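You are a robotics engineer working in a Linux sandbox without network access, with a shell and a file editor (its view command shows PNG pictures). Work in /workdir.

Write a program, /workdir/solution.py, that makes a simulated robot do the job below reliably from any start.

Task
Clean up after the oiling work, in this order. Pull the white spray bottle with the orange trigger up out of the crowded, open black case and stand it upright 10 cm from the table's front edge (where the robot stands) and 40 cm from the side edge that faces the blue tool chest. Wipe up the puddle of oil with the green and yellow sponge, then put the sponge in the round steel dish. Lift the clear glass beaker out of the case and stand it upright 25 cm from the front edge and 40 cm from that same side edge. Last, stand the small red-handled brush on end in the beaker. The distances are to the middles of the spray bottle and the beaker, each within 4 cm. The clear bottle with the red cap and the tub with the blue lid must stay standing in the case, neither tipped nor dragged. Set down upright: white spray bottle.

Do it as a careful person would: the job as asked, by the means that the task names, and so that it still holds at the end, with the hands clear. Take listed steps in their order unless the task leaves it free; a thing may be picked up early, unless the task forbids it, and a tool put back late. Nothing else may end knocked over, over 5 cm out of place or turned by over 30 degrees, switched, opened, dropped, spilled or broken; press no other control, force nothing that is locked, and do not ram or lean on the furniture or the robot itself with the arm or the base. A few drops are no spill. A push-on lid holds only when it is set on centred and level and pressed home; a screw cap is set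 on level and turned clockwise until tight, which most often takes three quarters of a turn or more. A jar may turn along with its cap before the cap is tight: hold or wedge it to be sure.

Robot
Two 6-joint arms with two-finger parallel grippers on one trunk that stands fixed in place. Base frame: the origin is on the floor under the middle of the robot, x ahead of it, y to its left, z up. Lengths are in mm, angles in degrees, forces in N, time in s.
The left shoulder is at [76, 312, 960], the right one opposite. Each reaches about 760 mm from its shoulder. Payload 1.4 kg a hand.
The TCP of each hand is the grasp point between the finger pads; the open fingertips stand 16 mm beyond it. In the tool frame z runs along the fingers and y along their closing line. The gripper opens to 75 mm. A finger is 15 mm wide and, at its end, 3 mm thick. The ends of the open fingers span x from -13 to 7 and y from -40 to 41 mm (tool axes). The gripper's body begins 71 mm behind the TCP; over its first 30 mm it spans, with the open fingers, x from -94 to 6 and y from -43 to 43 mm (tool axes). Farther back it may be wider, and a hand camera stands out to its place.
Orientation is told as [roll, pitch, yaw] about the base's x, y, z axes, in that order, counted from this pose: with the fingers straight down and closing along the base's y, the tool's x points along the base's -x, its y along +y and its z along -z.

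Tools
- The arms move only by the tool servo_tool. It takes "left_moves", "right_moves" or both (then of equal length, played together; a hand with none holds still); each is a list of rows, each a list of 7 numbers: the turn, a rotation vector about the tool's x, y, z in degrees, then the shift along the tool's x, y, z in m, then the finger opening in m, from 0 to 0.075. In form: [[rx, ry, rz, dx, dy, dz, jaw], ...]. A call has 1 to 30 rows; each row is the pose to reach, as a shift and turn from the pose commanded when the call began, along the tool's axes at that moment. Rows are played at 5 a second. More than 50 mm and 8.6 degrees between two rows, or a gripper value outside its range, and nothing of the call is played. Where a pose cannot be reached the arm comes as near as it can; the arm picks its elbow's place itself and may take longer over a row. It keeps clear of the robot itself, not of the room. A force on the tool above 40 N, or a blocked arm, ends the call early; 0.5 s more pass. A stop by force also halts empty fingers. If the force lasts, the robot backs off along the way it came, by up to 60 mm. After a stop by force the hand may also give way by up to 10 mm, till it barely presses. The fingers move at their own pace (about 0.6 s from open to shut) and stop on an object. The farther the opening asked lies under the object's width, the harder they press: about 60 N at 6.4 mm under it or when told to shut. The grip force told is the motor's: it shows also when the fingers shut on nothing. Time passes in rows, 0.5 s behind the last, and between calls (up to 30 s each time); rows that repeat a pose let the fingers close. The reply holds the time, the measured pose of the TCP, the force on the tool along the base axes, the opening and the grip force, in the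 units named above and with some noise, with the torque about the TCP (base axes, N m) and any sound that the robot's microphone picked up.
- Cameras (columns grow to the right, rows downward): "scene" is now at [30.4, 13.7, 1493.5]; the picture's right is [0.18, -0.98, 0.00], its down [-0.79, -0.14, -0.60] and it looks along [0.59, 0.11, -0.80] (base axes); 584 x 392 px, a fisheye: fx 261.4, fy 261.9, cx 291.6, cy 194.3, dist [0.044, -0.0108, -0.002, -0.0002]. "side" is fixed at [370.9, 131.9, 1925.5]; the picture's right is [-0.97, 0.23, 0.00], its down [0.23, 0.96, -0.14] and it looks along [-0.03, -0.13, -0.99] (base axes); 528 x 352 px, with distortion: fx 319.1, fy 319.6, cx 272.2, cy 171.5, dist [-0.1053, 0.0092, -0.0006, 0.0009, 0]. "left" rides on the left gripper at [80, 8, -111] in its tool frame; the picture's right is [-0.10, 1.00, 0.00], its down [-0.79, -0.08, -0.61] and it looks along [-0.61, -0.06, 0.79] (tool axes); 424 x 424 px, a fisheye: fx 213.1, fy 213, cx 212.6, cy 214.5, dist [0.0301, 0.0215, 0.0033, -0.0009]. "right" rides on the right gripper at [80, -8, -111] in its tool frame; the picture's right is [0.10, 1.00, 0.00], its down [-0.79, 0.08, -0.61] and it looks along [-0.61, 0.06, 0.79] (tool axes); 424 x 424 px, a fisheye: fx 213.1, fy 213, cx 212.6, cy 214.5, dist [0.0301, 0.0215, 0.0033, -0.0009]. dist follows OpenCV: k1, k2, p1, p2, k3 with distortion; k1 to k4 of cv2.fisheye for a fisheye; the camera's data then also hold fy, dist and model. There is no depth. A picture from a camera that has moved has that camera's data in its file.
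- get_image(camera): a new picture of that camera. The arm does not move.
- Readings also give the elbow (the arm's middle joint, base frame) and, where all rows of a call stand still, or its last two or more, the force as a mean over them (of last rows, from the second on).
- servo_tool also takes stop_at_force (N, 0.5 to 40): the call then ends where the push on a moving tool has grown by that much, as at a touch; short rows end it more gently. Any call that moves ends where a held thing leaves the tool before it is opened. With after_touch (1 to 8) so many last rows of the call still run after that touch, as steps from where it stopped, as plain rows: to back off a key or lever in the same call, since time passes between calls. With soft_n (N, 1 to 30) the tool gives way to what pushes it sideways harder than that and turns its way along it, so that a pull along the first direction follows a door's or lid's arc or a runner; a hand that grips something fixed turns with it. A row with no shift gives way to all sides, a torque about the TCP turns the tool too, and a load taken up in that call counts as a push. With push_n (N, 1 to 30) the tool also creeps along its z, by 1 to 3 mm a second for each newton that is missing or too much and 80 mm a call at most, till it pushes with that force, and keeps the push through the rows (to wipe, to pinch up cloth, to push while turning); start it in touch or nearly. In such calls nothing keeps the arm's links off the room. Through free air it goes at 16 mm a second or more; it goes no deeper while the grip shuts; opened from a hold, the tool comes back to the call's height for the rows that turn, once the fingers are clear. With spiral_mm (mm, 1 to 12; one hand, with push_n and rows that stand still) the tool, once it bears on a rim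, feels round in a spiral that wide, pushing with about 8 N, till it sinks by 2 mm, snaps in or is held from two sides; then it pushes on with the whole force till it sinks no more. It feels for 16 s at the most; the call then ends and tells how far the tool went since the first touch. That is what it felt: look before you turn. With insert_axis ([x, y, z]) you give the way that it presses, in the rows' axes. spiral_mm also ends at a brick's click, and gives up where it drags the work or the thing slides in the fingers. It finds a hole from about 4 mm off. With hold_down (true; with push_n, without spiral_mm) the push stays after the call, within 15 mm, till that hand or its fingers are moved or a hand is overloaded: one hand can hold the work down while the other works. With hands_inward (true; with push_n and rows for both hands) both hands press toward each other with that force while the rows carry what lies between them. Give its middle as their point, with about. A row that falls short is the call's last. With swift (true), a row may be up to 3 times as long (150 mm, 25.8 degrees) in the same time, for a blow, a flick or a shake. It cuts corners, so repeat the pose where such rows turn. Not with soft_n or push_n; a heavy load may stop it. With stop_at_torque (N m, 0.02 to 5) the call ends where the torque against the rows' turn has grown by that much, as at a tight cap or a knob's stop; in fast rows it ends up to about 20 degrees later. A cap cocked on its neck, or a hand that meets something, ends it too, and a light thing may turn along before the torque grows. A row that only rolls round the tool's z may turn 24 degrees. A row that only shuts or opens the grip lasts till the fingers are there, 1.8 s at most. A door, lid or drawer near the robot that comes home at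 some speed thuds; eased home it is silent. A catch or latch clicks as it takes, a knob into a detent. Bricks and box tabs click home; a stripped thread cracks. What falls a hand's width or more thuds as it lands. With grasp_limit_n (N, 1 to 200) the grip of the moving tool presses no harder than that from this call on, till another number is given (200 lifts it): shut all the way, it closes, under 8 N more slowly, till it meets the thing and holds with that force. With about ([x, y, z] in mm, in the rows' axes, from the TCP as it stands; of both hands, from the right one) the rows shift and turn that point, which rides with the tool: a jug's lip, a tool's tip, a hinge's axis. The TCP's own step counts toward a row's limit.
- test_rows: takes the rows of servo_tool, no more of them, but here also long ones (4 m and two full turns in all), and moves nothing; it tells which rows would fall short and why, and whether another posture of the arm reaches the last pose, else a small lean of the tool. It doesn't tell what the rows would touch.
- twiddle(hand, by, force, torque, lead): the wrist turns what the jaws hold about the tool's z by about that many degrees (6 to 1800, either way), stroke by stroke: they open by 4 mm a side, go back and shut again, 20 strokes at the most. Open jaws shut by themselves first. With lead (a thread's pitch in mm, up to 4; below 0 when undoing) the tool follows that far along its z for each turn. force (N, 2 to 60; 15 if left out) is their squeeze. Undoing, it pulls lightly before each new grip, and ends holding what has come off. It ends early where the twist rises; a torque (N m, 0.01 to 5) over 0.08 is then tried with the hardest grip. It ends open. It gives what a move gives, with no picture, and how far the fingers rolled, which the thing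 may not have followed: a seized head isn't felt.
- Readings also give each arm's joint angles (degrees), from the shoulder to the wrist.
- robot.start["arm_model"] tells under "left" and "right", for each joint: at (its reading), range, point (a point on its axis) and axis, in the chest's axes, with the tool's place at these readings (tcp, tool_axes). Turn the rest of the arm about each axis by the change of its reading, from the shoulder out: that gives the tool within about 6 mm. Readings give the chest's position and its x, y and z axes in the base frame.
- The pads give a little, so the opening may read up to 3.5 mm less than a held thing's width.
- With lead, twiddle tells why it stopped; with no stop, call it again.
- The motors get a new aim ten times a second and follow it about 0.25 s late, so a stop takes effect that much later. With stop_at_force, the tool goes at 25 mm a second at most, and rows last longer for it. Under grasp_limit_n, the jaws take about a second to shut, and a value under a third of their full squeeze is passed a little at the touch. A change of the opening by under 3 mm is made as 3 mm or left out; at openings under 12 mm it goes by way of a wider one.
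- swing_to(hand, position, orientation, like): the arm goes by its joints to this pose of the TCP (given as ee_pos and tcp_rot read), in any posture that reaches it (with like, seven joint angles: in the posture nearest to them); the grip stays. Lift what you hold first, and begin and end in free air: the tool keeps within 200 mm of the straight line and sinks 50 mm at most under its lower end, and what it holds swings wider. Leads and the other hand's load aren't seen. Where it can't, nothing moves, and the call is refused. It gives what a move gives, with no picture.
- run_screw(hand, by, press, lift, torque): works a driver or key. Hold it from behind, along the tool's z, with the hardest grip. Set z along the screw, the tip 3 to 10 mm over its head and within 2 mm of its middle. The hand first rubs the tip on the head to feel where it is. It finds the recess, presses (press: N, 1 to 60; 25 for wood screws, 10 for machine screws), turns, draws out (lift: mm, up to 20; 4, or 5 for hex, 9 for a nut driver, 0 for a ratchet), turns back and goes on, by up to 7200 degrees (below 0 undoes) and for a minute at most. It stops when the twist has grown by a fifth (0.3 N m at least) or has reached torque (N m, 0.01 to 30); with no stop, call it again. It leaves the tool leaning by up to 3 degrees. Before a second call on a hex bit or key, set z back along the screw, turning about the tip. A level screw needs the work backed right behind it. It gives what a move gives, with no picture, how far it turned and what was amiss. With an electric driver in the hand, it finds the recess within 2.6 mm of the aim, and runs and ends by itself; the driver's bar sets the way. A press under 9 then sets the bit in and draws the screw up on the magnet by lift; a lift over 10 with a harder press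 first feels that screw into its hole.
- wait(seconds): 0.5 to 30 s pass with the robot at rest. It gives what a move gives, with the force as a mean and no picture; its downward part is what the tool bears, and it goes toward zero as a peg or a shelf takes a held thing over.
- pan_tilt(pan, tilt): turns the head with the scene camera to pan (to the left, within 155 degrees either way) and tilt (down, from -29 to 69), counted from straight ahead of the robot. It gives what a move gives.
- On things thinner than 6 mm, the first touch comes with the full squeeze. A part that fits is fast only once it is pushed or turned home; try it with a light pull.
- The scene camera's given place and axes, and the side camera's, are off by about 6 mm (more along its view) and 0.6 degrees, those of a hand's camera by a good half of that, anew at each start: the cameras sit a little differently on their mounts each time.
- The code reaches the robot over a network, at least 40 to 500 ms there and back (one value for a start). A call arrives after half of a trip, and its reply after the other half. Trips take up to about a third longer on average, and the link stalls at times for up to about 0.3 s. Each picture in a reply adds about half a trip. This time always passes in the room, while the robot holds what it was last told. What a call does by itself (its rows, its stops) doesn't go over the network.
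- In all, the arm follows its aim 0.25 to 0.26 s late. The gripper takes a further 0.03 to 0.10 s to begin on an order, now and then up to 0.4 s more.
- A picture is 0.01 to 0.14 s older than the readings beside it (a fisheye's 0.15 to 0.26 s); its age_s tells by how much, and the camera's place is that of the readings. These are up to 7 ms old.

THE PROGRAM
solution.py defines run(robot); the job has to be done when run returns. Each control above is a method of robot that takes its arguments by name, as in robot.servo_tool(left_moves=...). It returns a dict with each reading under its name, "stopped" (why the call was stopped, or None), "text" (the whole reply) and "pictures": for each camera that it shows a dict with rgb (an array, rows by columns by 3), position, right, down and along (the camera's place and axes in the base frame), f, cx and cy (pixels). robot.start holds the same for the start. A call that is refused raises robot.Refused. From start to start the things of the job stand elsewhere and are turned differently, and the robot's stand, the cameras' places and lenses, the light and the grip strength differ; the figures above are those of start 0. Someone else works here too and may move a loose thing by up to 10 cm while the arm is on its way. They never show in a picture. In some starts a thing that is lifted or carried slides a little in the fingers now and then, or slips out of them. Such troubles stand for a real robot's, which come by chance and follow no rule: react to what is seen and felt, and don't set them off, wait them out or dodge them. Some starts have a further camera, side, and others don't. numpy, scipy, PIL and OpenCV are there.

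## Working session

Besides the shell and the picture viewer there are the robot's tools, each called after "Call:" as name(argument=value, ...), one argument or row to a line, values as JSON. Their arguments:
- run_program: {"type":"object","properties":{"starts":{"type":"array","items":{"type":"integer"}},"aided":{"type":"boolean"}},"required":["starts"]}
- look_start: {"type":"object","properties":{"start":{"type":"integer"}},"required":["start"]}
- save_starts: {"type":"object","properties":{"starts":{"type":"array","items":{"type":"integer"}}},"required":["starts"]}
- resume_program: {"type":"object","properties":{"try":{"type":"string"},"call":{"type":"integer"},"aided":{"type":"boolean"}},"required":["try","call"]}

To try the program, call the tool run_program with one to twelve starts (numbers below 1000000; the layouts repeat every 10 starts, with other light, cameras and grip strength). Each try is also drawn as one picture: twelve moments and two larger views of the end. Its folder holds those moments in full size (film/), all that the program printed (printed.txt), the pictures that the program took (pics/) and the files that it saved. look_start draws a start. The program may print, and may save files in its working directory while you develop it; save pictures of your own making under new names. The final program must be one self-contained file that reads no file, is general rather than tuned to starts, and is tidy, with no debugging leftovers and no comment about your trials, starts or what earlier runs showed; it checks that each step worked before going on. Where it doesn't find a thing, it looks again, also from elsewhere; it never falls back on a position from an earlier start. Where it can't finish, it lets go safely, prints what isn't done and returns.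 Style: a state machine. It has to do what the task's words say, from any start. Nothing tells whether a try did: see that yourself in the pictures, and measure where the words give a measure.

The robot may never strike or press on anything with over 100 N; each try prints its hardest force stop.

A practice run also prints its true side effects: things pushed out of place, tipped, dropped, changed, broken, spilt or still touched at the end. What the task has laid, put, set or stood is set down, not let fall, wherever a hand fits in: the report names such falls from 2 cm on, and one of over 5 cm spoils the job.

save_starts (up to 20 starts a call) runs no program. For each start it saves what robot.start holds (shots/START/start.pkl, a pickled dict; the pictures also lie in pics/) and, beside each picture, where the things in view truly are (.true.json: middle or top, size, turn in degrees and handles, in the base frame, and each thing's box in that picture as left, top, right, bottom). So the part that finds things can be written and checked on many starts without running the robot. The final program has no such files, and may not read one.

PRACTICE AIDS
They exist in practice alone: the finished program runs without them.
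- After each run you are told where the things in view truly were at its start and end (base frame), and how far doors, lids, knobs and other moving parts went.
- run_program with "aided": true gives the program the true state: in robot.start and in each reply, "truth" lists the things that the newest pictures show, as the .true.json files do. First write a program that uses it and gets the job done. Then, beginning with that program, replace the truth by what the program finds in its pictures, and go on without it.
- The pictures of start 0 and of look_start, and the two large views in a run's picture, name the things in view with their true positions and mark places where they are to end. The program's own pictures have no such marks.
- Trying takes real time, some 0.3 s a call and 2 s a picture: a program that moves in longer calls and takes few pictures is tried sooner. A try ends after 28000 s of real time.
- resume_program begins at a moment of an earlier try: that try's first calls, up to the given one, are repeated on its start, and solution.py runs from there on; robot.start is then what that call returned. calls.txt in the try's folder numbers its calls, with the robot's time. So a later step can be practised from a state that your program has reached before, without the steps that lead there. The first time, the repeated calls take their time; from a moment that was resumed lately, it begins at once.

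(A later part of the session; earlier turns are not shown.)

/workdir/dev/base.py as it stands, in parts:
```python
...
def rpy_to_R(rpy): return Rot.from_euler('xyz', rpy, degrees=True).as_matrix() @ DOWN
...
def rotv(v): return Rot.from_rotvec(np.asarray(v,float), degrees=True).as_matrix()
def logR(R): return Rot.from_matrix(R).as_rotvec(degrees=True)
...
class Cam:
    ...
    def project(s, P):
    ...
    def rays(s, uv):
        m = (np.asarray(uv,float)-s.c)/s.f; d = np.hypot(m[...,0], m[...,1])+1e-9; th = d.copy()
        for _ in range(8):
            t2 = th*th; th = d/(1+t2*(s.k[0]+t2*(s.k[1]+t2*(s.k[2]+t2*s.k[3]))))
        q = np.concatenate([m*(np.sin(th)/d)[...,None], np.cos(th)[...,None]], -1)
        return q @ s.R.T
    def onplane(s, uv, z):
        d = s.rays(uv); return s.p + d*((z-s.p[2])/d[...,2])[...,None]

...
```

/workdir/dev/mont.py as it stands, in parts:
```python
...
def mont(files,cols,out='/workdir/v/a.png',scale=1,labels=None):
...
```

Call:
run_program(
  starts=[1,6,13],
  aided=true,
)

```text
start 1: the program ran to its end; ended at 81 s after 57 calls; force stops 0; side effects: sponge was laid on the spill, not wiped over it; picture: runs/003_start1/film.png
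truly, at the start (base frame, mm): degreaser bottle middle [350.0, 243.0, 855.0], turned -90.0 degrees; table front top [400.0, 534.0, 740.0], turned -90.0 degrees; white spirit bottle middle [427.0, 305.0, 864.0], turned -90.0 degrees; grease tub middle [353.0, 338.0, 766.0], turned -90.0 degrees; sponge middle [406.0, -257.0, 756.0]; parts dish middle [640.0, -282.0, 761.0], turned -103.0 degrees; measuring beaker middle [426.0, 192.0, 790.0], turned -90.0 degrees; grease brush middle [506.0, -118.0, 746.0], turned 7.0 degrees; lid middle [427.0, 305.0, 978.0], turned -90.0 degrees; degreaser bottle trigger middle [350.0, 274.0, 923.0], turned to -0.0 degrees (shut 0.0, open 20.0); zip slider middle [293.0, 365.0, 765.0], slid to 197.0 (shut 0.0, open 197.0); grease lid middle [353.0, 338.0, 788.0], turned -90.0 degrees; zip case middle [390.0, 260.0, 754.0], turned 0.0 degrees
truly, at the end (base frame, mm): degreaser bottle middle [350.0, 243.0, 855.0], turned -90.0 degrees; table front top [400.0, 534.0, 740.0], turned -90.0 degrees; white spirit bottle middle [427.0, 305.0, 864.0], turned -90.0 degrees; grease tub middle [353.0, 338.0, 766.0], turned -90.0 degrees; sponge middle [406.0, -257.0, 756.0]; parts dish middle [640.0, -282.0, 761.0], turned -103.0 degrees; measuring beaker middle [426.0, 192.0, 790.0], turned -90.0 degrees; grease brush middle [506.0, -118.0, 746.0], turned 7.0 degrees; lid middle [427.0, 305.0, 978.0], turned -90.0 degrees; degreaser bottle trigger middle [350.0, 274.0, 923.0], turned to -0.0 degrees (shut 0.0, open 20.0); grease lid middle [353.0, 338.0, 788.0], turned -90.0 degrees; zip case middle [390.0, 260.0, 754.0], turned 0.0 degrees; zip slider middle [293.0, 365.0, 765.0], slid to 197.0 (shut 0.0, open 197.0); case lid middle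 [572.0, 260.0, 774.0], turned to 170.0 degrees (shut 0.0, open 170.0)
truly, parts that move: degreaser bottle trigger turns from 0 (shut) to 20 (open) degrees: -0 at the start, -0 to -0 on the way, -0 at the end; zip slider slides from 0 (shut) to 197 (open) mm: 197 at the start, 197 to 197 on the way, 197 at the end; cut-off lever turns from 0 (shut) to 26 (open) degrees: -0 at the start, -0 to -0 on the way, -0 at the end; case lid turns from 0 (shut) to 170 (open) degrees: 170 at the start, 170 to 170 on the way, 170 at the end
 F [-4.3, -2.2, 0.6] q [14.2, 36.0, 0.0, 97.8, 45.3, 90.3, 15.1] None []
right t 30.3 err [-0.7 -1.4 -4.8] [-0.4  1.1 -0.2] F [3.2, 1.1, -1.2] q [28.9, 30.8, 0.0, 110.1, 40.2, 89.8, -0.9] None []
right t 32.8 err [-3.6  3.9  1.5] [-0.  -0.2  1.2] F [-2.5, 0.3, -0.2] q [13.4, 26.1, 0.0, 107.1, 11.7, 91.3, 1.7] None []
right t 34.9 err [1.7 1.2 9.4] [ 0.4 -1.1 -0.8] F [-4.5, 0.5, 1.5] q [4.3, 41.7, 0.0, 82.8, 9.4, 86.3, -3.3] None []
right t 37.9 err [ 1.6 -7.  -8.8] [-0.4  1.3 -0.5] F [3.7, 0.3, -0.8] q [14.2, 21.2, 0.0, 122.9, -13.2, 52.0, -26.9] None []
right t 41.4 err [0.4 3.8 6.8] [ 1.1 -1.1  0.1] F [-4.5, -1.6, -0.2] q [23.2, 35.1, 0.0, 85.6, 59.1, 79.5, -97.0] None []
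right t 45.3 err [-1.6  1.8 -0.2] [-0.4  0.3  1.2] F [-5.6, -1.5, -0.1] q [21.8, 37.3, 0.0, 83.9, 49.4, 88.7, -9.3] None []
right t 47.6 err [ 0.6  0.7 -4.5] [-0.2  0.5 -0.2] F [0.9, 0.4, 1.0] q [8.5, 19.0, 0.0, 113.4, 33.4, 92.3, 8.3] None []
right t 49.9 err [-3.  -1.9 -2.7] [-0.3  0.2 -0.5] F [0.1, 1.7, -1.0] q [-11.4, -5.8, 0.0, 105.3, 70.9, 88.5, -10.8] None []
left t 52.4 err [-2.9  5.9 -0.7] [0.2 0.3 1.2] F [1.9, 2.4, 2.0] q [-39.8, 3.7, 0.0, 77.1, 83.5, 78.0, -36.9] None []
left t 54.9 err [-3.  -2.9 -0.7] [-0.2  0.1 -1.4] F [-2.9, 1.1, -2.2] q [10.3, 2.8, 0.0, 82.6, 79.8, 92.1, 8.7] None []
left t 58.8 err [ 2.8 -1.8  4. ] [-0.3 -0.7  0.9] F [1.4, 1.0, 1.7] q [20.6, 9.2, 0.0, 84.6, 85.5, 89.9, -68.4] None []
left t 60.2 err [-0.9 87.8 -2.7] [-0.3 -0.2  0. ] F [-4.1, 3.8, -3.9] q [36.7, 20.5, 0.0, 71.7, 87.5, 89.9, -53.2] None []
left t 62.2 err [-3.   1.1  0.4] [ 0.1  0.2 -0.1] F [-3.5, 3.7, -1.4] q [46.5, 33.6, 0.0, 67.7, 78.9, 89.9, -43.6] None []
left t 66.1 err [ 2.  -1.8 -4.4] [ 0.6  0.4 -0.7] F [4.4, -3.8, 1.5] q [38.1, 36.6, 0.0, 64.2, 80.0, 90.2, 37.3] None []
left t 68.6 err [ 0.6  0.4 -0.3] [-0.1  0.   1. ] F [4.1, -3.7, 1.1] q [34.3, 32.1, 0.0, 82.5, 40.7, 94.3, 9.4] None []
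left t 70.3 err [-1.8  2.3  6.8] [ 0.2 -0.4  0.3] F [-4.3, 2.2, 0.2] q [31.0, 43.2, 0.0, 74.2, 37.4, 93.0, 5.5] None []
left t 72.9 err [ 2.4 -2.2 -2.5] [-0.3 -0.2 -0.2] F [1.7, -1.7, -0.1] q [27.9, 43.1, 0.0, 77.5, 33.0, 74.3, -28.6] None []
left t 76.2 err [ 1.2  3.  -5. ] [ 0.3  0.6 -0.5] F [-0.1, -1.0, -2.5] q [37.5, 35.5, 0.0, 65.9, 79.2, 89.9, 36.9] None []
left t 78.0 err [-2.4 -0.3  1. ] [-0.1  0.2  0.3] F [1.2, -0.3, -1.5] q [42.1, 26.5, 0.0, 56.6, 85.8, 99.8, 41.4] None []
left t 80.5 err [1.  0.9 1.6] [-0.1 -0.7  0.4] F [1.8, -1.3, 2.0] q [9.6, 3.0, 0.0, 81.9, 79.6, 92.6, 9.7] None []

start 6: the program ran to its end; ended at 83 s after 57 calls; force stops 0; side effects: sponge was laid on the spill, not wiped over it; picture: runs/003_start6/film.png
truly, at the start (base frame, mm): degreaser bottle middle [400.0, 193.0, 855.0], turned -90.0 degrees; table front top [450.0, 484.0, 740.0], turned -90.0 degrees; white spirit bottle middle [477.0, 255.0, 864.0], turned -90.0 degrees; grease tub middle [403.0, 288.0, 766.0], turned -90.0 degrees; sponge middle [440.0, -303.0, 756.0]; parts dish middle [735.0, -331.0, 761.0], turned -2.0 degrees; measuring beaker middle [487.0, 117.0, 790.0], turned 86.0 degrees; grease brush middle [545.0, -140.0, 746.0], turned -16.0 degrees; degreaser bottle trigger middle [400.0, 224.0, 923.0], turned to -0.0 degrees (shut 0.0, open 20.0); lid middle [477.0, 255.0, 978.0], turned -90.0 degrees; grease lid middle [403.0, 288.0, 788.0], turned -90.0 degrees; zip slider middle [343.0, 315.0, 765.0], slid to 197.0 (shut 0.0, open 197.0); zip case middle [440.0, 210.0, 754.0], turned 0.0 degrees; case lid middle [622.0, 210.0, 774.0], turned to 170.0 degrees (shut 0.0, open 170.0)
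truly, at the end (base frame, mm): degreaser bottle middle [400.0, 193.0, 855.0], turned -90.0 degrees; table front top [450.0, 484.0, 740.0], turned -90.0 degrees; white spirit bottle middle [477.0, 255.0, 864.0], turned -90.0 degrees; grease tub middle [403.0, 288.0, 766.0], turned -90.0 degrees; sponge middle [440.0, -303.0, 756.0]; parts dish middle [735.0, -331.0, 761.0], turned -2.0 degrees; measuring beaker middle [487.0, 117.0, 790.0], turned 86.0 degrees; grease brush middle [545.0, -140.0, 746.0], turned -16.0 degrees; lid middle [477.0, 255.0, 978.0], turned -90.0 degrees; degreaser bottle trigger middle [400.0, 224.0, 923.0], turned to -0.0 degrees (shut 0.0, open 20.0); grease lid middle [403.0, 288.0, 788.0], turned -90.0 degrees; zip case middle [440.0, 210.0, 754.0], turned 0.0 degrees; zip slider middle [343.0, 315.0, 765.0], slid to 197.0 (shut 0.0, open 197.0); case lid middle [622.0, 210.0, 774.0], turned to 170.0 degrees (shut 0.0, open 170.0)
truly, parts that move: degreaser bottle trigger turns from 0 (shut) to 20 (open) degrees: -0 at the start, -0 to -0 on the way, -0 at the end; zip slider slides from 0 (shut) to 197 (open) mm: 197 at the start, 197 to 197 on the way, 197 at the end; case lid turns from 0 (shut) to 170 (open) degrees: 170 at the start, 170 to 170 on the way, 170 at the end; cut-off lever turns from 0 (shut) to 26 (open) degrees: -0 at the start, -0 to -0 on the way, -0 at the end; parts scale tare button slides from 0 (shut) to 2 (open) mm: -0 at the start, -0 to -0 on the way, -0 at the end
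, 0.0, 83.8, 51.1, 90.2, 7.2] None []
right t 32.2 err [-3.1 -1.6 -5.6] [-0.3  1.2 -0. ] F [3.9, 1.1, -0.5] q [18.7, 35.2, 0.0, 102.9, 43.2, 89.9, -11.3] None []
right t 34.9 err [-0.6  1.9  7.6] [-0.2 -0.6  0.8] F [-4.2, -0.6, 0.5] q [5.4, 33.8, 0.0, 93.4, 17.2, 87.1, -4.6] None []
right t 37.2 err [ 2.1 -0.3  2.1] [ 0.4 -0.4 -0.5] F [-8.2, 1.1, 0.1] q [-1.6, 55.0, 0.0, 60.0, 20.1, 81.9, -7.6] None []
right t 40.3 err [-1.3 -1.4 -9.7] [-0.4  1.5 -0.4] F [4.1, -0.2, -1.1] q [6.3, 28.2, 0.0, 110.8, -3.4, 46.1, -34.0] None []
right t 44.1 err [ 1.4 -0.1  7.7] [ 0.7 -1.5  0.3] F [-3.1, -1.5, -0.1] q [14.4, 42.3, 0.0, 73.3, 65.4, 80.1, -106.1] None []
right t 48.2 err [-1.1  2.1 -0.4] [-0.1  0.4  0.8] F [-3.4, 0.1, -0.2] q [13.6, 45.2, 0.0, 70.5, 55.2, 87.1, -16.9] None []
right t 50.8 err [-0.2  1.3 -6.4] [-0.1  0.7 -0. ] F [3.1, -0.7, 0.0] q [0.2, 28.0, 0.0, 100.5, 37.1, 90.2, 0.3] None []
right t 53.4 err [-1.5  1.5  0. ] [-0.4  0.  -0.7] F [0.3, 1.2, -1.4] q [-10.6, -5.7, 0.0, 104.6, 71.2, 88.6, -9.9] None []
left t 55.9 err [ 1.2  5.4 -2.5] [0.3 0.2 1. ] F [1.6, 2.4, 1.9] q [-39.2, 4.0, 0.0, 77.2, 82.8, 78.1, -36.6] None []
left t 58.7 err [-5.5 -5.3  4.1] [-0.7 -0.3 -1. ] F [-3.3, 2.0, -2.7] q [17.2, 16.7, 0.0, 64.9, 83.4, 93.6, 15.9] None []
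left t 62.1 err [-1.6  4.4  8.9] [-2.9 -3.4 21.4] F [1.3, 0.6, 2.4] q [22.9, 23.2, 0.0, 64.7, 87.6, 89.5, -45.7] None []
left t 63.4 err [ -4.5 180.    4.5] [-2.7 -2.8 18.8] F [-0.7, -0.7, -0.7] q [25.9, 24.7, 0.0, 63.7, 87.8, 89.4, -45.3] None []
left t 65.4 err [-1.7 73.  29.9] [-1.6 -1.4  7.2] F [-5.3, 4.5, -2.7] q [39.1, 40.0, 0.0, 50.3, 87.6, 89.7, -43.7] None []
left t 66.9 err [-1.1 67.3 24.1] [ -0.1  -2.5 -76.1] F [3.7, -1.9, 2.2] q [39.2, 41.7, 0.0, 48.5, 87.3, 90.0, -36.8] None []
left t 70.1 err [-1.2  0.3  3.8] [ 0.1 -0.  -0.1] F [1.0, -0.9, 1.6] q [35.9, 50.8, 0.0, 49.9, 54.7, 94.6, 9.7] None []
left t 72.0 err [ 1.7  0.4 -6.4] [ 0.4 -0.1  0.7] F [5.3, -4.2, 0.7] q [32.7, 72.2, 0.0, 22.6, 60.5, 93.8, 7.4] None []
left t 74.8 err [-3.5  1.4 -7.9] [ 0.6  1.  -0.3] F [0.6, -0.5, -1.7] q [30.1, 63.5, 0.0, 40.7, 50.5, 75.4, -26.7] None []
left t 77.5 err [ 35.5   3.6 -29. ] [ -4.3  -6.5 -14.7] F [5.4, -4.1, 0.8] q [37.0, 62.5, 0.0, 22.1, 87.7, 89.5, 22.4] None []
left t 79.1 err [ 22.4   2.4 -78.1] [ -2.1   4.6 -10.4] F [-0.7, 0.3, -1.1] q [38.8, 54.3, 0.0, 28.1, 87.1, 92.9, 28.4] None []
left t 82.0 err [ 1.8  0.9 -0.4] [-0.1 -0.1  0.6] F [2.4, -1.1, 0.4] q [16.2, 17.9, 0.0, 64.4, 83.1, 94.3, 16.2] None []

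start 13: the program ran to its end; ended at 99 s after 57 calls; force stops 0; side effects: sponge was laid on the spill, not wiped over it; picture: runs/003_start13/film.png
truly, at the start (base frame, mm): degreaser bottle middle [350.0, 243.0, 855.0], turned -90.0 degrees; table front top [400.0, 534.0, 740.0], turned -90.0 degrees; white spirit bottle middle [427.0, 305.0, 864.0], turned -90.0 degrees; grease tub middle [353.0, 338.0, 766.0], turned -90.0 degrees; sponge middle [362.0, -302.0, 756.0]; parts dish middle [554.0, -263.0, 761.0], turned 174.0 degrees; measuring beaker middle [434.0, 215.0, 790.0], turned 176.0 degrees; grease brush middle [507.0, -74.0, 746.0], turned 158.0 degrees; lid middle [427.0, 305.0, 978.0], turned -90.0 degrees; degreaser bottle trigger middle [350.0, 274.0, 923.0], turned to -0.0 degrees (shut 0.0, open 20.0); zip slider middle [293.0, 365.0, 765.0], slid to 197.0 (shut 0.0, open 197.0); grease lid middle [353.0, 338.0, 788.0], turned -90.0 degrees; zip case middle [390.0, 260.0, 754.0], turned 0.0 degrees; case lid middle [572.0, 260.0, 774.0], turned to 170.0 degrees (shut 0.0, open 170.0)
truly, at the end (base frame, mm): degreaser bottle middle [350.0, 243.0, 855.0], turned -90.0 degrees; table front top [400.0, 534.0, 740.0], turned -90.0 degrees; white spirit bottle middle [427.0, 305.0, 864.0], turned -90.0 degrees; grease tub middle [353.0, 338.0, 766.0], turned -90.0 degrees; sponge middle [362.0, -302.0, 756.0]; parts dish middle [554.0, -263.0, 761.0], turned 174.0 degrees; measuring beaker middle [434.0, 215.0, 790.0], turned 176.0 degrees; grease brush middle [507.0, -74.0, 746.0], turned 158.0 degrees; lid middle [427.0, 305.0, 978.0], turned -90.0 degrees; degreaser bottle trigger middle [350.0, 274.0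, 923.0], turned to -0.0 degrees (shut 0.0, open 20.0); grease lid middle [353.0, 338.0, 788.0], turned -90.0 degrees; zip case middle [390.0, 260.0, 754.0], turned 0.0 degrees; zip slider middle [293.0, 365.0, 765.0], slid to 197.0 (shut 0.0, open 197.0); case lid middle [572.0, 260.0, 774.0], turned to 170.0 degrees (shut 0.0, open 170.0)
truly, parts that move: degreaser bottle trigger turns from 0 (shut) to 20 (open) degrees: -0 at the start, -0 to -0 on the way, -0 at the end; zip slider slides from 0 (shut) to 197 (open) mm: 197 at the start, 197 to 197 on the way, 197 at the end; case lid turns from 0 (shut) to 170 (open) degrees: 170 at the start, 170 to 170 on the way, 170 at the end; cut-off lever turns from 0 (shut) to 26 (open) degrees: -0 at the start, -0 to -0 on the way, -0 at the end; power key slides from 0 (shut) to 2 (open) mm: -0 at the start, -0 to -0 on the way, -0 at the end; plus key slides from 0 (shut) to 2 (open) mm: -0 at the start, -0 to -0 on the way, -0 at the end
, -1.5, 0.9] q [14.2, 36.1, 0.0, 98.1, 45.2, 90.2, 15.3] None []
right t 36.2 err [ 0.9  0.  -5. ] [-0.3  0.4  0.1] F [3.0, 2.4, -1.0] q [29.1, 30.7, 0.0, 110.2, 39.7, 90.0, -0.9] None []
right t 39.4 err [-3.2  3.8  1.5] [0.1 0.1 1.2] F [-3.7, -0.1, -0.8] q [13.3, 26.3, 0.0, 106.6, 12.2, 91.2, 1.8] None []
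right t 42.2 err [ 0.  -2.1  6.1] [-0.  -0.6 -0.8] F [-5.4, -0.2, -0.2] q [4.0, 41.8, 0.0, 83.0, 9.6, 86.4, -3.7] None []
right t 45.7 err [ 2.8 -3.2 -6.6] [-0.1  1.  -0.5] F [3.3, -0.3, -0.9] q [14.6, 21.2, 0.0, 122.8, -13.9, 52.3, -26.3] None []
right t 49.8 err [0.7 1.3 6.9] [ 0.7 -1.1  0.1] F [-4.3, -0.9, -0.4] q [23.0, 35.2, 0.0, 85.5, 59.3, 79.9, -97.1] None []
right t 54.4 err [-0.6  2.3  0.3] [-0.1 -0.2  1.4] F [-1.6, 0.3, 0.9] q [21.8, 36.9, 0.0, 84.4, 48.7, 88.5, -9.5] None []
right t 57.3 err [-1.6  0.3 -5.1] [-0.3  0.9 -0.2] F [2.0, 1.5, -1.1] q [8.5, 18.9, 0.0, 113.5, 33.7, 92.4, 8.3] None []
right t 60.3 err [-2.8  0.  -2.8] [-0.3 -0.1 -1. ] F [0.2, 1.9, -3.6] q [-11.1, -6.1, 0.0, 105.5, 70.6, 88.5, -10.1] None []
left t 63.0 err [ 0.6  4.5 -1.7] [-0.3  0.3  1.2] F [0.3, 0.0, 1.1] q [-39.3, 4.3, 0.0, 76.7, 83.5, 77.8, -36.4] None []
left t 65.8 err [-5.9 -3.4 -0.2] [-0.   0.  -1.1] F [-2.6, 1.5, -2.2] q [10.6, 2.2, 0.0, 83.2, 79.8, 92.4, 9.2] None []
left t 70.2 err [ 3.7 -0.8  5. ] [-0.7 -1.1  1. ] F [0.3, 0.8, 1.5] q [20.3, 8.9, 0.0, 84.5, 85.3, 89.7, -68.7] None []
left t 72.4 err [-2.6 89.3 -4.1] [-0.2  0.  -0.3] F [-3.4, 3.5, -3.8] q [36.7, 20.0, 0.0, 72.8, 87.1, 89.9, -53.6] None []
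left t 75.0 err [-0.7  1.5  0.8] [ 0.2  0.5 -0.3] F [-3.5, 3.9, -1.6] q [46.2, 34.2, 0.0, 66.7, 79.6, 89.8, -44.1] None []
left t 79.6 err [ 1.1 -3.  -6. ] [ 0.5  0.3 -0.3] F [3.7, -3.4, 0.8] q [38.2, 36.4, 0.0, 64.8, 79.4, 90.2, 37.9] None []
left t 82.8 err [-0.2  1.2  0.4] [0.3 0.4 0.8] F [4.9, -3.4, -0.5] q [34.2, 32.4, 0.0, 81.8, 41.7, 94.2, 9.1] None []
left t 85.1 err [-1.7  1.   7.5] [-0.1 -0.8  0.1] F [-5.9, 2.9, -0.3] q [31.1, 42.9, 0.0, 74.7, 36.8, 92.9, 5.4] None []
left t 88.3 err [ 2.7 -2.  -0.7] [-0.4 -0.5 -0.2] F [-2.0, -0.2, 0.7] q [27.9, 42.8, 0.0, 77.6, 32.9, 74.3, -28.8] None []
left t 92.3 err [ 1.4  3.5 -6.7] [ 0.5  1.  -0.5] F [2.2, -2.7, -0.1] q [37.3, 36.0, 0.0, 65.8, 79.4, 89.8, 36.9] None []
left t 94.8 err [ 0.1  0.1 -0.5] [-0.1  0.3 -0. ] F [0.5, 0.9, -1.1] q [41.8, 26.8, 0.0, 56.4, 85.6, 99.7, 40.8] None []
left t 97.9 err [-0.7 -1.9  4.4] [-0.3 -0.8  0.6] F [3.2, -0.6, 2.3] q [10.1, 2.8, 0.0, 81.5, 80.1, 92.6, 10.4] None []
```

```bash
cd /workdir; cat > dev/t_col.py <<'E'
import sys; sys.path.insert(0,'/workdir/dev')
from base import *; from mont import mont
xs=np.arange(900,150,-2.5); ys=np.arange(750,-500,-2.5)
G=np.stack([*np.meshgrid(xs,ys,indexing='ij'),np.full((len(xs),len(ys)),740.)],-1)
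def ortho(c):
    uv=c.project(G).astype(np.float32); return cv2.remap(c.rgb,uv,None,cv2.INTER_CUBIC)
L=[]
for s in (1,6,13):
    log=pickle.load(open(f'runs/003_start{s}/log.pkl','rb'))
    pics=[(n,p) for e in log[1:] for n,p in e[-1].get('pictures',{}).items()]
    L.append(ortho(Cam(pics[0][1]))[...,::-1])
    print(s,'noise',np.std(pics[0][1]['rgb'].astype(float)-pics[1][1]['rgb'])/1.414)
for s in (1,6,13):
    log=pickle.load(open(f'runs/003_start{s}/log.pkl','rb'))
    pics=[(n,p) for e in log[1:] for n,p in e[-1].get('pictures',{}).items()]
    L.append(pics[3][1]['rgb'][:300,:,::-1])
mont(L,3)
for s in range(20):
    d=pickle.load(open(f'shots/{s}/start.pkl','rb'))
    out=[]
    for n in ('scene','left','right'):
        c=Cam(d['pictures'][n]); o=ortho(c).reshape(-1,3).astype(float); g=o.mean(1); m=o[g>0.75*np.percentile(g,95)]
        med=np.median(m,0); out.append(f"{n} {med.astype(int)} u {np.log(med[0]/med[1]):.2f} v {np.log(med[2]/med[1]):.2f} sat {np.mean(m.max(1)>=254):.2f}")
    print(s,*out)
E
python3 dev/t_col.py
```

```text
1 noise 1.4549740038869778
6 noise 1.792446659807489
13 noise 2.4996812217012354
0 scene [188 179 166] u 0.05 v -0.08 sat 0.00 left [196 183 167] u 0.07 v -0.09 sat 0.00 right [196 183 171] u 0.07 v -0.07 sat 0.00
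1 scene [218 211 198] u 0.03 v -0.06 sat 0.00 left [217 205 189] u 0.06 v -0.08 sat 0.00 right [210 196 179] u 0.07 v -0.09 sat 0.00
2 scene [170 156 136] u 0.09 v -0.14 sat 0.00 left [199 186 164] u 0.07 v -0.13 sat 0.00 right [187 180 167] u 0.04 v -0.07 sat 0.02
3 scene [208 188 163] u 0.10 v -0.14 sat 0.00 left [202 181 161] u 0.11 v -0.12 sat 0.00 right [228 207 183] u 0.10 v -0.12 sat 0.03
4 scene [214 194 168] u 0.10 v -0.14 sat 0.01 left [183 163 139] u 0.12 v -0.16 sat 0.00 right [204 178 153] u 0.14 v -0.15 sat 0.00
5 scene [222 200 171] u 0.10 v -0.16 sat 0.01 left [239 232 204] u 0.03 v -0.13 sat 0.18 right [214 194 172] u 0.10 v -0.12 sat 0.00
6 scene [238 215 184] u 0.10 v -0.16 sat 0.09 left [208 188 161] u 0.10 v -0.16 sat 0.00 right [216 222 199] u -0.03 v -0.11 sat 0.04
7 scene [229 208 189] u 0.10 v -0.10 sat 0.00 left [213 200 187] u 0.06 v -0.07 sat 0.00 right [213 195 180] u 0.09 v -0.08 sat 0.01
8 scene [227 202 172] u 0.12 v -0.16 sat 0.00 left [242 214 176] u 0.12 v -0.20 sat 0.34 right [199 179 151] u 0.11 v -0.17 sat 0.00
9 scene [223 207 186] u 0.07 v -0.11 sat 0.01 left [204 193 173] u 0.06 v -0.11 sat 0.00 right [198 180 159] u 0.10 v -0.12 sat 0.00
10 scene [208 193 168] u 0.07 v -0.14 sat 0.00 left [239 213 180] u 0.12 v -0.17 sat 0.10 right [213 201 177] u 0.06 v -0.13 sat 0.00
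11 scene [239 232 232] u 0.03 v 0.00 sat 0.33 left [211 192 176] u 0.09 v -0.09 sat 0.00 right [201 183 166] u 0.09 v -0.10 sat 0.00
12 scene [206 196 180] u 0.05 v -0.09 sat 0.00 left [190 175 157] u 0.08 v -0.11 sat 0.00 right [199 174 153] u 0.13 v -0.13 sat 0.00
13 scene [183 168 148] u 0.09 v -0.13 sat 0.00 left [177 161 140] u 0.09 v -0.14 sat 0.00 right [180 163 140] u 0.10 v -0.15 sat 0.00
14 scene [190 179 163] u 0.06 v -0.09 sat 0.00 left [191 171 150] u 0.11 v -0.13 sat 0.00 right [166 153 132] u 0.08 v -0.15 sat 0.00
15 scene [211 195 173] u 0.08 v -0.12 sat 0.00 left [215 191 169] u 0.12 v -0.12 sat 0.00 right [199 180 158] u 0.10 v -0.13 sat 0.00
16 scene [205 192 174] u 0.07 v -0.10 sat 0.00 left [203 181 158] u 0.11 v -0.14 sat 0.00 right [225 200 172] u 0.12 v -0.15 sat 0.00
17 scene [213 194 180] u 0.09 v -0.07 sat 0.00 left [221 202 180] u 0.09 v -0.12 sat 0.00 right [228 204 180] u 0.11 v -0.13 sat 0.04
18 scene [203 195 181] u 0.04 v -0.07 sat 0.00 left [215 196 173] u 0.09 v -0.12 sat 0.01 right [188 175 159] u 0.07 v -0.10 sat 0.00
19 scene [237 210 186] u 0.12 v -0.12 sat 0.15 left [208 192 165] u 0.08 v -0.15 sat 0.00 right [227 210 180] u 0.08 v -0.15 sat 0.01
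```

View /workdir/v/a.png

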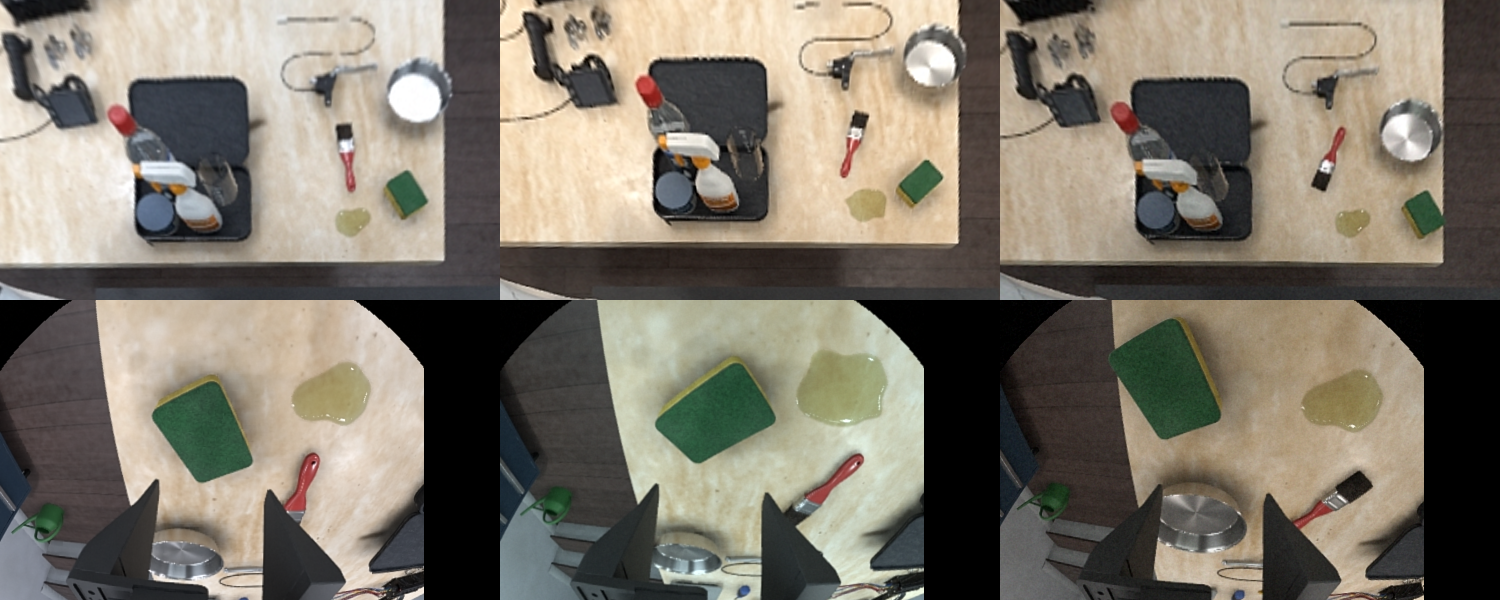

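```bash
cd /workdir; cat > dev/reg0.py <<'E'
from base import *
import copy
TZ=740.
def blur(a,s): return cv2.GaussianBlur(a,(0,0),s,borderType=cv2.BORDER_REFLECT)
class Grid:
    def __init__(s,x0,x1,y0,y1,step,z=TZ):
        s.step=step; s.x0=x0; s.y0=y0
        s.P=np.stack([*np.meshgrid(np.arange(x0,x1,step),np.arange(y0,y1,step),indexing='ij')],-1).astype(np.float32)
        s.P=np.dstack([s.P,np.full(s.P.shape[:2],z,np.float32)])
    def uv(s,xy): return np.stack([(xy[...,1]-s.y0)/s.step,(xy[...,0]-s.x0)/s.step],-1).astype(np.float32)
def sample(img,uv,fill=0):
    uv=np.asarray(uv,np.float32); sh=uv.shape[:-1]; f=uv.reshape(-1,2); n=len(f); w=1024; pad=(-n)%w
    f=np.concatenate([f,np.zeros((pad,2),np.float32)]).reshape(-1,w,2)
    o=cv2.remap(img,f,None,cv2.INTER_LINEAR,borderMode=cv2.BORDER_CONSTANT,borderValue=fill)
    return o.reshape(-1,*img.shape[2:])[:n].reshape(*sh,*img.shape[2:])
def woodinfo(c):
    im=blur(c.rgb.astype(np.float32),.7)+2
    h,w=im.shape[:2]; uv=np.stack(np.meshgrid(np.arange(w),np.arange(h)),-1)
    d=c.rays(uv); P=c.onplane(uv,TZ)
    near=(d[...,2]<-.4)&(P[...,0]>200)&(P[...,0]<900)&(np.abs(P[...,1])<700)
    g=im.mean(2); br=near&(g>.72*np.percentile(g[near],90))
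    med=np.median(im[br],0); rel=np.log(im/med)
    l=rel.mean(2); u=rel[...,0]-rel[...,1]; v=rel[...,2]-rel[...,1]
    wood=(l>-.45)&(l<.3)&(np.abs(v)<.14)&(np.abs(u+.45*v)<.06)&(d[...,2]<-.2)
    return rel,wood
def band(val,m,s1,s2):
    m=m.astype(np.float32); w1=blur(m,s1); w2=blur(m,s2)
    return (blur(val*m,s1)/(w1+1e-3)-blur(val*m,s2)/(w2+1e-3)), np.clip(w1*2-1,0,1)*m
class Board:
    def __init__(s,cams):
        s.g=Grid(150,1100,-550,900,2.5); acc=0; M=1
        for c in cams:
            rel,wood=woodinfo(c); uv=c.project(s.g.P)
            acc=acc+sample(rel[...,2]*.6+rel[...,1]*.4,uv)/len(cams); M=M*(sample(wood.astype(np.float32),uv)>.9)
        s.wood=M.astype(np.uint8); s.m=cv2.erode(s.wood,np.ones((5,5),np.uint8)); s.val=acc
        s.lv={k:band(s.val,s.m,k[0]/2.5,k[1]/2.5) for k in ((7,30),(3,14))}
    def register(s,c,tcp,w0=(0,0,0),t0=(0,0,0),verbose=False):
        rel,wood=woodinfo(c); val=blur(rel[...,2]*.6+rel[...,1]*.4,.8); wood=cv2.erode(wood.astype(np.uint8),np.ones((5,5),np.uint8)).astype(np.float32)
        def moved(w,t):
            k=copy.copy(c); R=rotv(w); k.R=R@c.R; k.p=tcp+t+R@(c.p-tcp); return k
        def view(k,lv):
            uv=k.project(s.g.P); d=s.g.P-k.p; steep=-d[...,2]/np.linalg.norm(d,axis=-1)
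            m=(sample(wood,uv)>.9)&(steep>.4)&(s.m>0)
            return band(sample(val,uv),m,lv[0]/2.5,lv[1]/2.5)
        w=np.array(w0,float); t=np.array(t0,float)
        k=moved(w,t); uv=k.project(s.g.P); d=s.g.P-k.p; steep=-d[...,2]/np.linalg.norm(d,axis=-1)
        m=(sample(wood,uv)>.9)&(steep>.45); A,wa=band(sample(val,uv),m,7/2.5,30/2.5); B,wb=s.lv[(7,30)]
        idx=np.argwhere(wa>.5); idx=idx[np.random.default_rng(0).choice(len(idx),min(len(idx),1500),replace=False)]
        a=np.clip(A[idx[:,0],idx[:,1]],-.04,.04); rays=d[idx[:,0],idx[:,1]]
        r=np.arange(-7.5,7.6,1.25); W=np.stack(np.meshgrid(r,r,r),-1).reshape(-1,3); Rs=rotv(W).astype(np.float32)
        D=np.einsum('nij,mj->nmi',Rs,rays.astype(np.float32)); C=(tcp+t+Rs@(k.p-tcp-t)).astype(np.float32)
        X=C[:,None,:2]+D[...,:2]*((TZ-C[:,None,2])/D[...,2])[...,None]
        S=sample(np.dstack([np.clip(B,-.04,.04)*wb,wb]),s.g.uv(X))
        sc=(S[...,0]@a)/np.sqrt(((S[...,0]**2).sum(1)+1e-6)*(a@a))
        b=np.argmax(sc); w=logR(Rs[b]@rotv(w)); co=sc[b]; far=np.linalg.norm(W-W[b],axis=1)>3; sec=sc[far].max()
        for lv,n in (((7,30),4),((3,14),6)):
            for it in range(n):
                k=moved(w,t); A,wa=view(k,lv); B,wb=band(s.val,wa>0,lv[0]/2.5,lv[1]/2.5)
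                sel=wa>.3; A0,B0=A[sel],B[sel]; gain=np.sqrt((B0**2).mean()/(A0**2).mean())
                A=A*gain; gx,gy=np.gradient((A+B)/2,2.5); g=np.stack([gx[sel],gy[sel]],1)
                gxa,gya=np.gradient(A,2.5); gxb,gyb=np.gradient(B,2.5)
                res=(A-B)[sel]; sg=1.48*np.median(np.abs(res)); wt=wa[sel]/(1+(res/(2*sg))**2)**2
                X=s.g.P[sel]; d=X-k.p
                def jac(g):
                    g3=np.c_[g,-(g*d[:,:2]).sum(1)/d[:,2]]
                    return np.c_[np.radians(np.cross(X-tcp-t,g3)),g3]
                J=jac(g); Ja=jac(np.stack([gxa[sel],gya[sel]],1)); Jb=jac(np.stack([gxb[sel],gyb[sel]],1))
                n_eff=(lv[0]*3.5/2.5)**2
                H=(J*wt[:,None]).T@J/sg**2/n_eff; rhs=(J*wt[:,None]).T@res/sg**2/n_eff
                Pr=np.diag([1/5.**2]*3+[1/25.**2]*3)
                dx=np.linalg.solve(H+Pr,rhs-Pr@np.r_[w,t])*1.3
                w=logR(rotv(dx[:3])@rotv(w)); t=t+dx[3:]
        cc=np.corrcoef(np.clip(A0*gain,-.04,.04),np.clip(B0,-.04,.04))[0,1]
        return w,t,cc,co,sec,np.sqrt(np.diag(np.linalg.inv(H+Pr))),sel.sum(),np.abs(dx).max()
if __name__=='__main__':
    import sys
    np.set_printoptions(precision=1,suppress=True,linewidth=200)
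    out=[]
    for s in sys.argv[1:]:
        log=pickle.load(open(f'runs/003_start{s}/log.pkl','rb')); last=None; cams=[]; B=None
        for e in log[1:]:
            r=e[-1]
            if 'left_ee_pos' in r: last=r
            for n,p in r.get('pictures',{}).items():
                if n=='scene': cams.append(Cam(p)); continue
                if B is None: B=Board(cams)
                t0=time.time(); tcp=np.array(last[n+'_ee_pos']); w,t,cc,co,sec,sd,N,dx=B.register(Cam(p),tcp)
                q=np.array(last[n+'_joint angles'])[[0,1,3,4,5,6]]
                out.append((s,n,q,tcp,rpy_to_R(last[n+'_tcp_rot']),w,t,cc,sd))
                print(s,n[0],np.round(q).astype(int),'w',w,'t',t,'cc %.2f co %.2f/%.2f'%(cc,co,sec),sd[[0,3]],'%.1f'%dx)
    pickle.dump(out,open('v/reg.pkl','wb'))
E
time python3 dev/reg0.py 1 6 13
```

```text
1 r [ 8 11 99 56 92  8] w [1.9 3.1 0.9] t [-0.4 -1.9 -0.9] cc 0.90 co 0.78/0.73 [0.  0.2] 0.0
1 r [  8  17 113  34  92   8] w [1.6 3.  0.8] t [-0.9 -2.4 -0.9] cc 0.88 co 0.75/0.66 [0.1 0.4] 0.1
1 r [ 14  28 101  51  90 -46] w [ 2.6  3.2 -0.1] t [-0.7 -1.6 -1.2] cc 0.80 co 0.56/0.49 [0.1 0.4] 0.1
1 r [  2  27 102  52  90  62] w [1.8 3.2 0.3] t [-0.3 -1.8  3. ] cc 0.86 co 0.76/0.72 [0.2 0.3] 0.1
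1 r [14 36 98 45 90 15] w [1.3 3.2 0.1] t [ 2.3 -4.6  1.7] cc 0.84 co 0.69/0.64 [0.1 0.4] 0.0
1 r [ 29  31 110  40  90  -1] w [ 0.3  4.  -0.4] t [ 1.2 -6.3 -0. ] cc 0.75 co 0.72/0.66 [0.2 0.5] 0.1
1 r [ 13  26 107  12  91   2] w [0.6 3.5 1.9] t [-0.4 -2.5 -6.6] cc 0.86 co 0.72/0.69 [0.1 0.5] 0.0
1 r [ 4 42 83  9 86 -3] w [0.7 3.4 2.4] t [-0.2 -2.9 -6.5] cc 0.66 co 0.37/0.35 [0.2 1.1] 0.3
1 r [ 14  21 123 -13  52 -27] w [0.3 2.8 1.5] t [-0.8 -5.4 -4.9] cc 0.90 co 0.72/0.69 [0.2 0.8] 0.0
1 r [ 23  35  86  59  80 -97] w [1.4 4.  0.1] t [-4.  -4.4 -1.7] cc 0.86 co 0.76/0.70 [0.1 0.4] 0.0
1 r [22 37 84 49 89 -9] w [1.  3.4 0.9] t [-1.7 -3.4 -1.4] cc 0.86 co 0.78/0.70 [0.1 0.3] 0.1
1 r [  8  19 113  33  92   8] w [1.7 3.1 1. ] t [-1.1 -0.8 -1.4] cc 0.88 co 0.73/0.66 [0.1 0.4] 0.1
1 l [10  3 83 80 92  9] w [-0.4 -3.9  0.2] t [-12.5   2.    6.2] cc 0.89 co 0.66/0.33 [0.  0.1] 0.0
1 l [ 21   9  85  86  90 -68] w [-1.5 -3.7  0.1] t [-3.2  2.5  8.2] cc 0.85 co 0.69/0.57 [0.  0.4] 0.1
1 l [ 37  20  72  88  90 -53] w [-2.3 -3.3  0.1] t [-5.1 -1.9  6.6] cc 0.88 co 0.79/0.71 [0.  0.3] 0.0
1 l [ 46  34  68  79  90 -44] w [-2.5 -2.8  0.1] t [-6.2 -3.7  6.4] cc 0.87 co 0.83/0.68 [0.1 0.3] 0.1
1 l [38 37 64 80 90 37] w [-1.9 -3.2 -0.2] t [-12.4  -5.4   4.2] cc 0.88 co 0.71/0.57 [0.  0.2] 0.0
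1 l [34 32 82 41 94  9] w [-1.5 -3.5  0.1] t [-14.   -1.9   7.1] cc 0.88 co 0.70/0.59 [0.1 0.3] 0.1
1 l [31 43 74 37 93  6] w [-1.3 -3.7  0.3] t [-13.3  -1.    6.7] cc 0.87 co 0.80/0.70 [0.1 0.4] 0.1
1 l [ 28  43  78  33  74 -29] w [-1.4 -3.6  0.1] t [-7.7  2.4  6.7] cc 0.82 co 0.68/0.65 [0.1 0.5] 0.1
1 l [38 36 66 79 90 37] w [-1.9 -3.3  0.1] t [-11.1  -4.4   3.5] cc 0.87 co 0.71/0.64 [0.  0.2] 0.0
1 l [ 42  26  57  86 100  41] w [-2.1 -3.   0.2] t [-14.4  -5.    5.7] cc 0.84 co 0.72/0.53 [0.  0.2] 0.0
1 l [10  3 82 80 93 10] w [-0.2 -4.   0.1] t [-12.6   1.1   6.6] cc 0.89 co 0.69/0.35 [0.  0.1] 0.0
6 r [ 0 22 84 59 90  0] w [-0.1 -1.4  0.4] t [-7.3 12.  -1.8] cc 0.90 co 0.75/0.62 [0.  0.2] 0.0
6 r [  0  27 100  37  90   0] w [-0.2 -1.4  0.4] t [-7.5 13.  -0. ] cc 0.89 co 0.69/0.64 [0.1 0.4] 0.1
6 r [  5  36  87  57  90 -54] w [ 0.4 -1.2  0.4] t [-7.6 13.7 -2. ] cc 0.86 co 0.60/0.56 [0.1 0.4] 0.1
6 r [-5 38 86 57 90 54] w [-0.4 -1.1  0.8] t [-7.3 11.8 -1.1] cc 0.90 co 0.80/0.75 [0.2 0.4] 0.0
6 r [ 6 44 84 51 90  7] w [-0.4 -1.2  0.4] t [-6.5 12.6  0.3] cc 0.87 co 0.61/0.55 [0.1 0.3] 0.0
6 r [ 19  35 103  43  90 -11] w [-0.  -1.2  0.4] t [-6.5 12.9 -0.1] cc 0.84 co 0.55/0.49 [0.1 0.3] 0.0
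6 r [ 5 34 93 17 87 -5] w [-0.3 -1.   0.5] t [-9.9 13.5  1.3] cc 0.89 co 0.63/0.59 [0.1 0.5] 0.0
6 r [-2 55 60 20 82 -8] w [-0.8 -0.3 -0.9] t [-17.6  13.    3.8] cc 0.82 co 0.56/0.53 [0.3 1.2] 1.0
6 r [  6  28 111  -3  46 -34] w [-0.3 -1.4 -0.2] t [-9.7 10.3  1. ] cc 0.86 co 0.59/0.55 [0.2 0.8] 0.0
6 r [  14   42   73   65   80 -106] w [-0.3 -1.3  0.5] t [-9.5 11.7  0.5] cc 0.88 co 0.64/0.58 [0.1 0.3] 0.0
6 r [ 14  45  70  55  87 -17] w [-0.1 -1.2  0.8] t [-8.1 14.1 -0.5] cc 0.88 co 0.74/0.67 [0.1 0.3] 0.0
6 r [  0  28 100  37  90   0] w [-0.1 -1.2  0.7] t [-6.7 13.5 -0.3] cc 0.89 co 0.72/0.62 [0.1 0.4] 0.1
6 l [17 17 65 83 94 16] w [-2.3 -0.2  5. ] t [-1.6  8.1 -3.3] cc 0.90 co 0.65/0.42 [0.  0.1] 0.1
6 l [ 23  23  65  88  90 -46] w [-1.1  0.1  5.5] t [-5.3  4.7 -4.8] cc 0.87 co 0.65/0.39 [0.  0.3] 0.1
6 l [ 26  25  64  88  89 -45] w [-1.   0.1  5.4] t [-6.3  3.8 -4.7] cc 0.88 co 0.69/0.42 [0.  0.3] 0.1
6 l [ 39  40  50  88  90 -44] w [-0.7  0.4  5.4] t [-7.5  5.2 -5.8] cc 0.89 co 0.74/0.59 [0.  0.3] 0.0
6 l [ 39  42  48  87  90 -37] w [-0.7  0.5  5.4] t [-6.4  5.4 -5.4] cc 0.88 co 0.69/0.56 [0.  0.2] 0.1
6 l [36 51 50 55 95 10] w [-2.5  1.2  4.4] t [-6.2  7.2 -2.5] cc 0.91 co 0.77/0.72 [0.  0.3] 0.0
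6 l [33 72 23 60 94  7] w [-2.4  1.1  4.7] t [-6.4  8.  -2.4] cc 0.90 co 0.80/0.75 [0.1 0.5] 0.0
6 l [ 30  64  41  50  75 -27] w [-1.6  2.5  4.1] t [-8.4  6.9 -2.9] cc 0.83 co 0.73/0.71 [0.1 0.5] 0.1
6 l [37 62 22 88 90 22] w [-1.1  0.6  5.4] t [-3.4  9.6 -6.2] cc 0.89 co 0.69/0.57 [0.  0.2] 0.0
6 l [39 54 28 87 93 28] w [-1.6  0.6  5.3] t [-3.1  9.  -5.8] cc 0.88 co 0.75/0.57 [0.  0.2] 0.0
6 l [16 18 64 83 94 16] w [-2.2 -0.3  4.9] t [-1.7  7.7 -3.4] cc 0.89 co 0.69/0.41 [0.  0.1] 0.0
13 r [ 8 12 98 56 92  8] w [-2.  -0.4  2.5] t [-7.5 -0.4  0.4] cc 0.89 co 0.79/0.66 [0.1 0.2] 0.0
13 r [  8  18 113  34  92   8] w [-2.1 -0.6  2.3] t [-9.2  0.4  1.8] cc 0.87 co 0.74/0.67 [0.1 0.4] 0.0
13 r [ 14  28 101  52  90 -46] w [-1.5 -0.8  2.9] t [-3.9  1.2  2.1] cc 0.84 co 0.68/0.60 [0.1 0.4] 0.0
13 r [  2  27 103  51  90  61] w [-1.8 -0.4  3.2] t [-12.1   3.5   2.2] cc 0.86 co 0.67/0.65 [0.2 0.4] 0.1
13 r [14 36 98 45 90 15] w [-1.8 -0.6  2.6] t [-7.7 -0.9  3.5] cc 0.86 co 0.69/0.66 [0.1 0.4] 0.1
13 r [ 29  31 110  40  90  -1] w [-1.7 -1.3  2.5] t [-4.3 -0.5  3.1] cc 0.80 co 0.72/0.66 [0.2 0.5] 0.1
13 r [ 13  26 107  12  91   2] w [-2.9 -0.8  1.7] t [-11.7   1.5   1.5] cc 0.89 co 0.70/0.69 [0.1 0.4] 0.1
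13 r [ 4 42 83 10 86 -4] w [-2.8 -0.7  1.4] t [-14.7   1.2  -0.9] cc 0.86 co 0.69/0.61 [0.2 0.9] 0.0
13 r [ 15  21 123 -14  52 -26] w [-2.1 -2.5 -0.1] t [-6.2 -1.5 -3.1] cc 0.86 co 0.67/0.64 [0.2 0.9] 0.0
13 r [ 23  35  86  59  80 -97] w [-1.7 -1.8  2.7] t [-4.4  2.6  2.5] cc 0.87 co 0.77/0.69 [0.1 0.4] 0.0
13 r [ 22  37  84  49  88 -10] w [-2.1 -0.9  2.9] t [-7.4  1.1  2.4] cc 0.86 co 0.69/0.60 [0.1 0.3] 0.1
13 r [  8  19 114  34  92   8] w [-2.1 -0.5  2.7] t [-9.   2.2  1.3] cc 0.85 co 0.72/0.64 [0.1 0.4] 0.1
13 l [11  2 83 80 92  9] w [-0.9 -0.  -0.4] t [-3.9 -1.3  3.1] cc 0.89 co 0.78/0.38 [0.  0.1] 0.0
13 l [ 20   9  84  85  90 -69] w [-1.   0.7 -0.4] t [0.2 1.  2.8] cc 0.87 co 0.72/0.67 [0.  0.4] 0.2
13 l [ 37  20  73  87  90 -54] w [-0.8  0.9 -0.5] t [-1.3  1.5  1.8] cc 0.89 co 0.82/0.63 [0.  0.4] 0.0
13 l [ 46  34  67  80  90 -44] w [-0.7  0.8 -0.2] t [-3.3  2.1 -0.5] cc 0.88 co 0.80/0.69 [0.1 0.3] 0.1
13 l [38 36 65 79 90 38] w [-0.5  0.1 -0.3] t [-5.2 -1.4  0.8] cc 0.89 co 0.75/0.61 [0.  0.3] 0.1
13 l [34 32 82 42 94  9] w [-0.3  0.4 -0.8] t [-8.6 -0.1  0.3] cc 0.89 co 0.77/0.67 [0.  0.3] 0.1
13 l [31 43 75 37 93  5] w [-0.2  0.4 -0.7] t [-9.3 -0.3  0.9] cc 0.89 co 0.81/0.74 [0.1 0.4] 0.0
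13 l [ 28  43  78  33  74 -29] w [-0.4  0.4 -0.9] t [-8.5  1.9  0.3] cc 0.81 co 0.65/0.63 [0.1 0.5] 0.1
13 l [37 36 66 79 90 37] w [-0.5  0.1 -0.1] t [-3.8 -0.3  0.4] cc 0.89 co 0.77/0.66 [0.  0.3] 0.0
13 l [ 42  27  56  86 100  41] w [-0.3  0.4 -0.3] t [-5.8 -0.2  0.7] cc 0.86 co 0.76/0.57 [0.  0.2] 0.0
13 l [10  3 82 80 93 10] w [-0.8 -0.  -0.6] t [-4.2 -2.3  3.1] cc 0.89 co 0.78/0.40 [0.  0.1] 0.0
real	1m15.719s
user	1m13.210s
sys	0m2.864s
```

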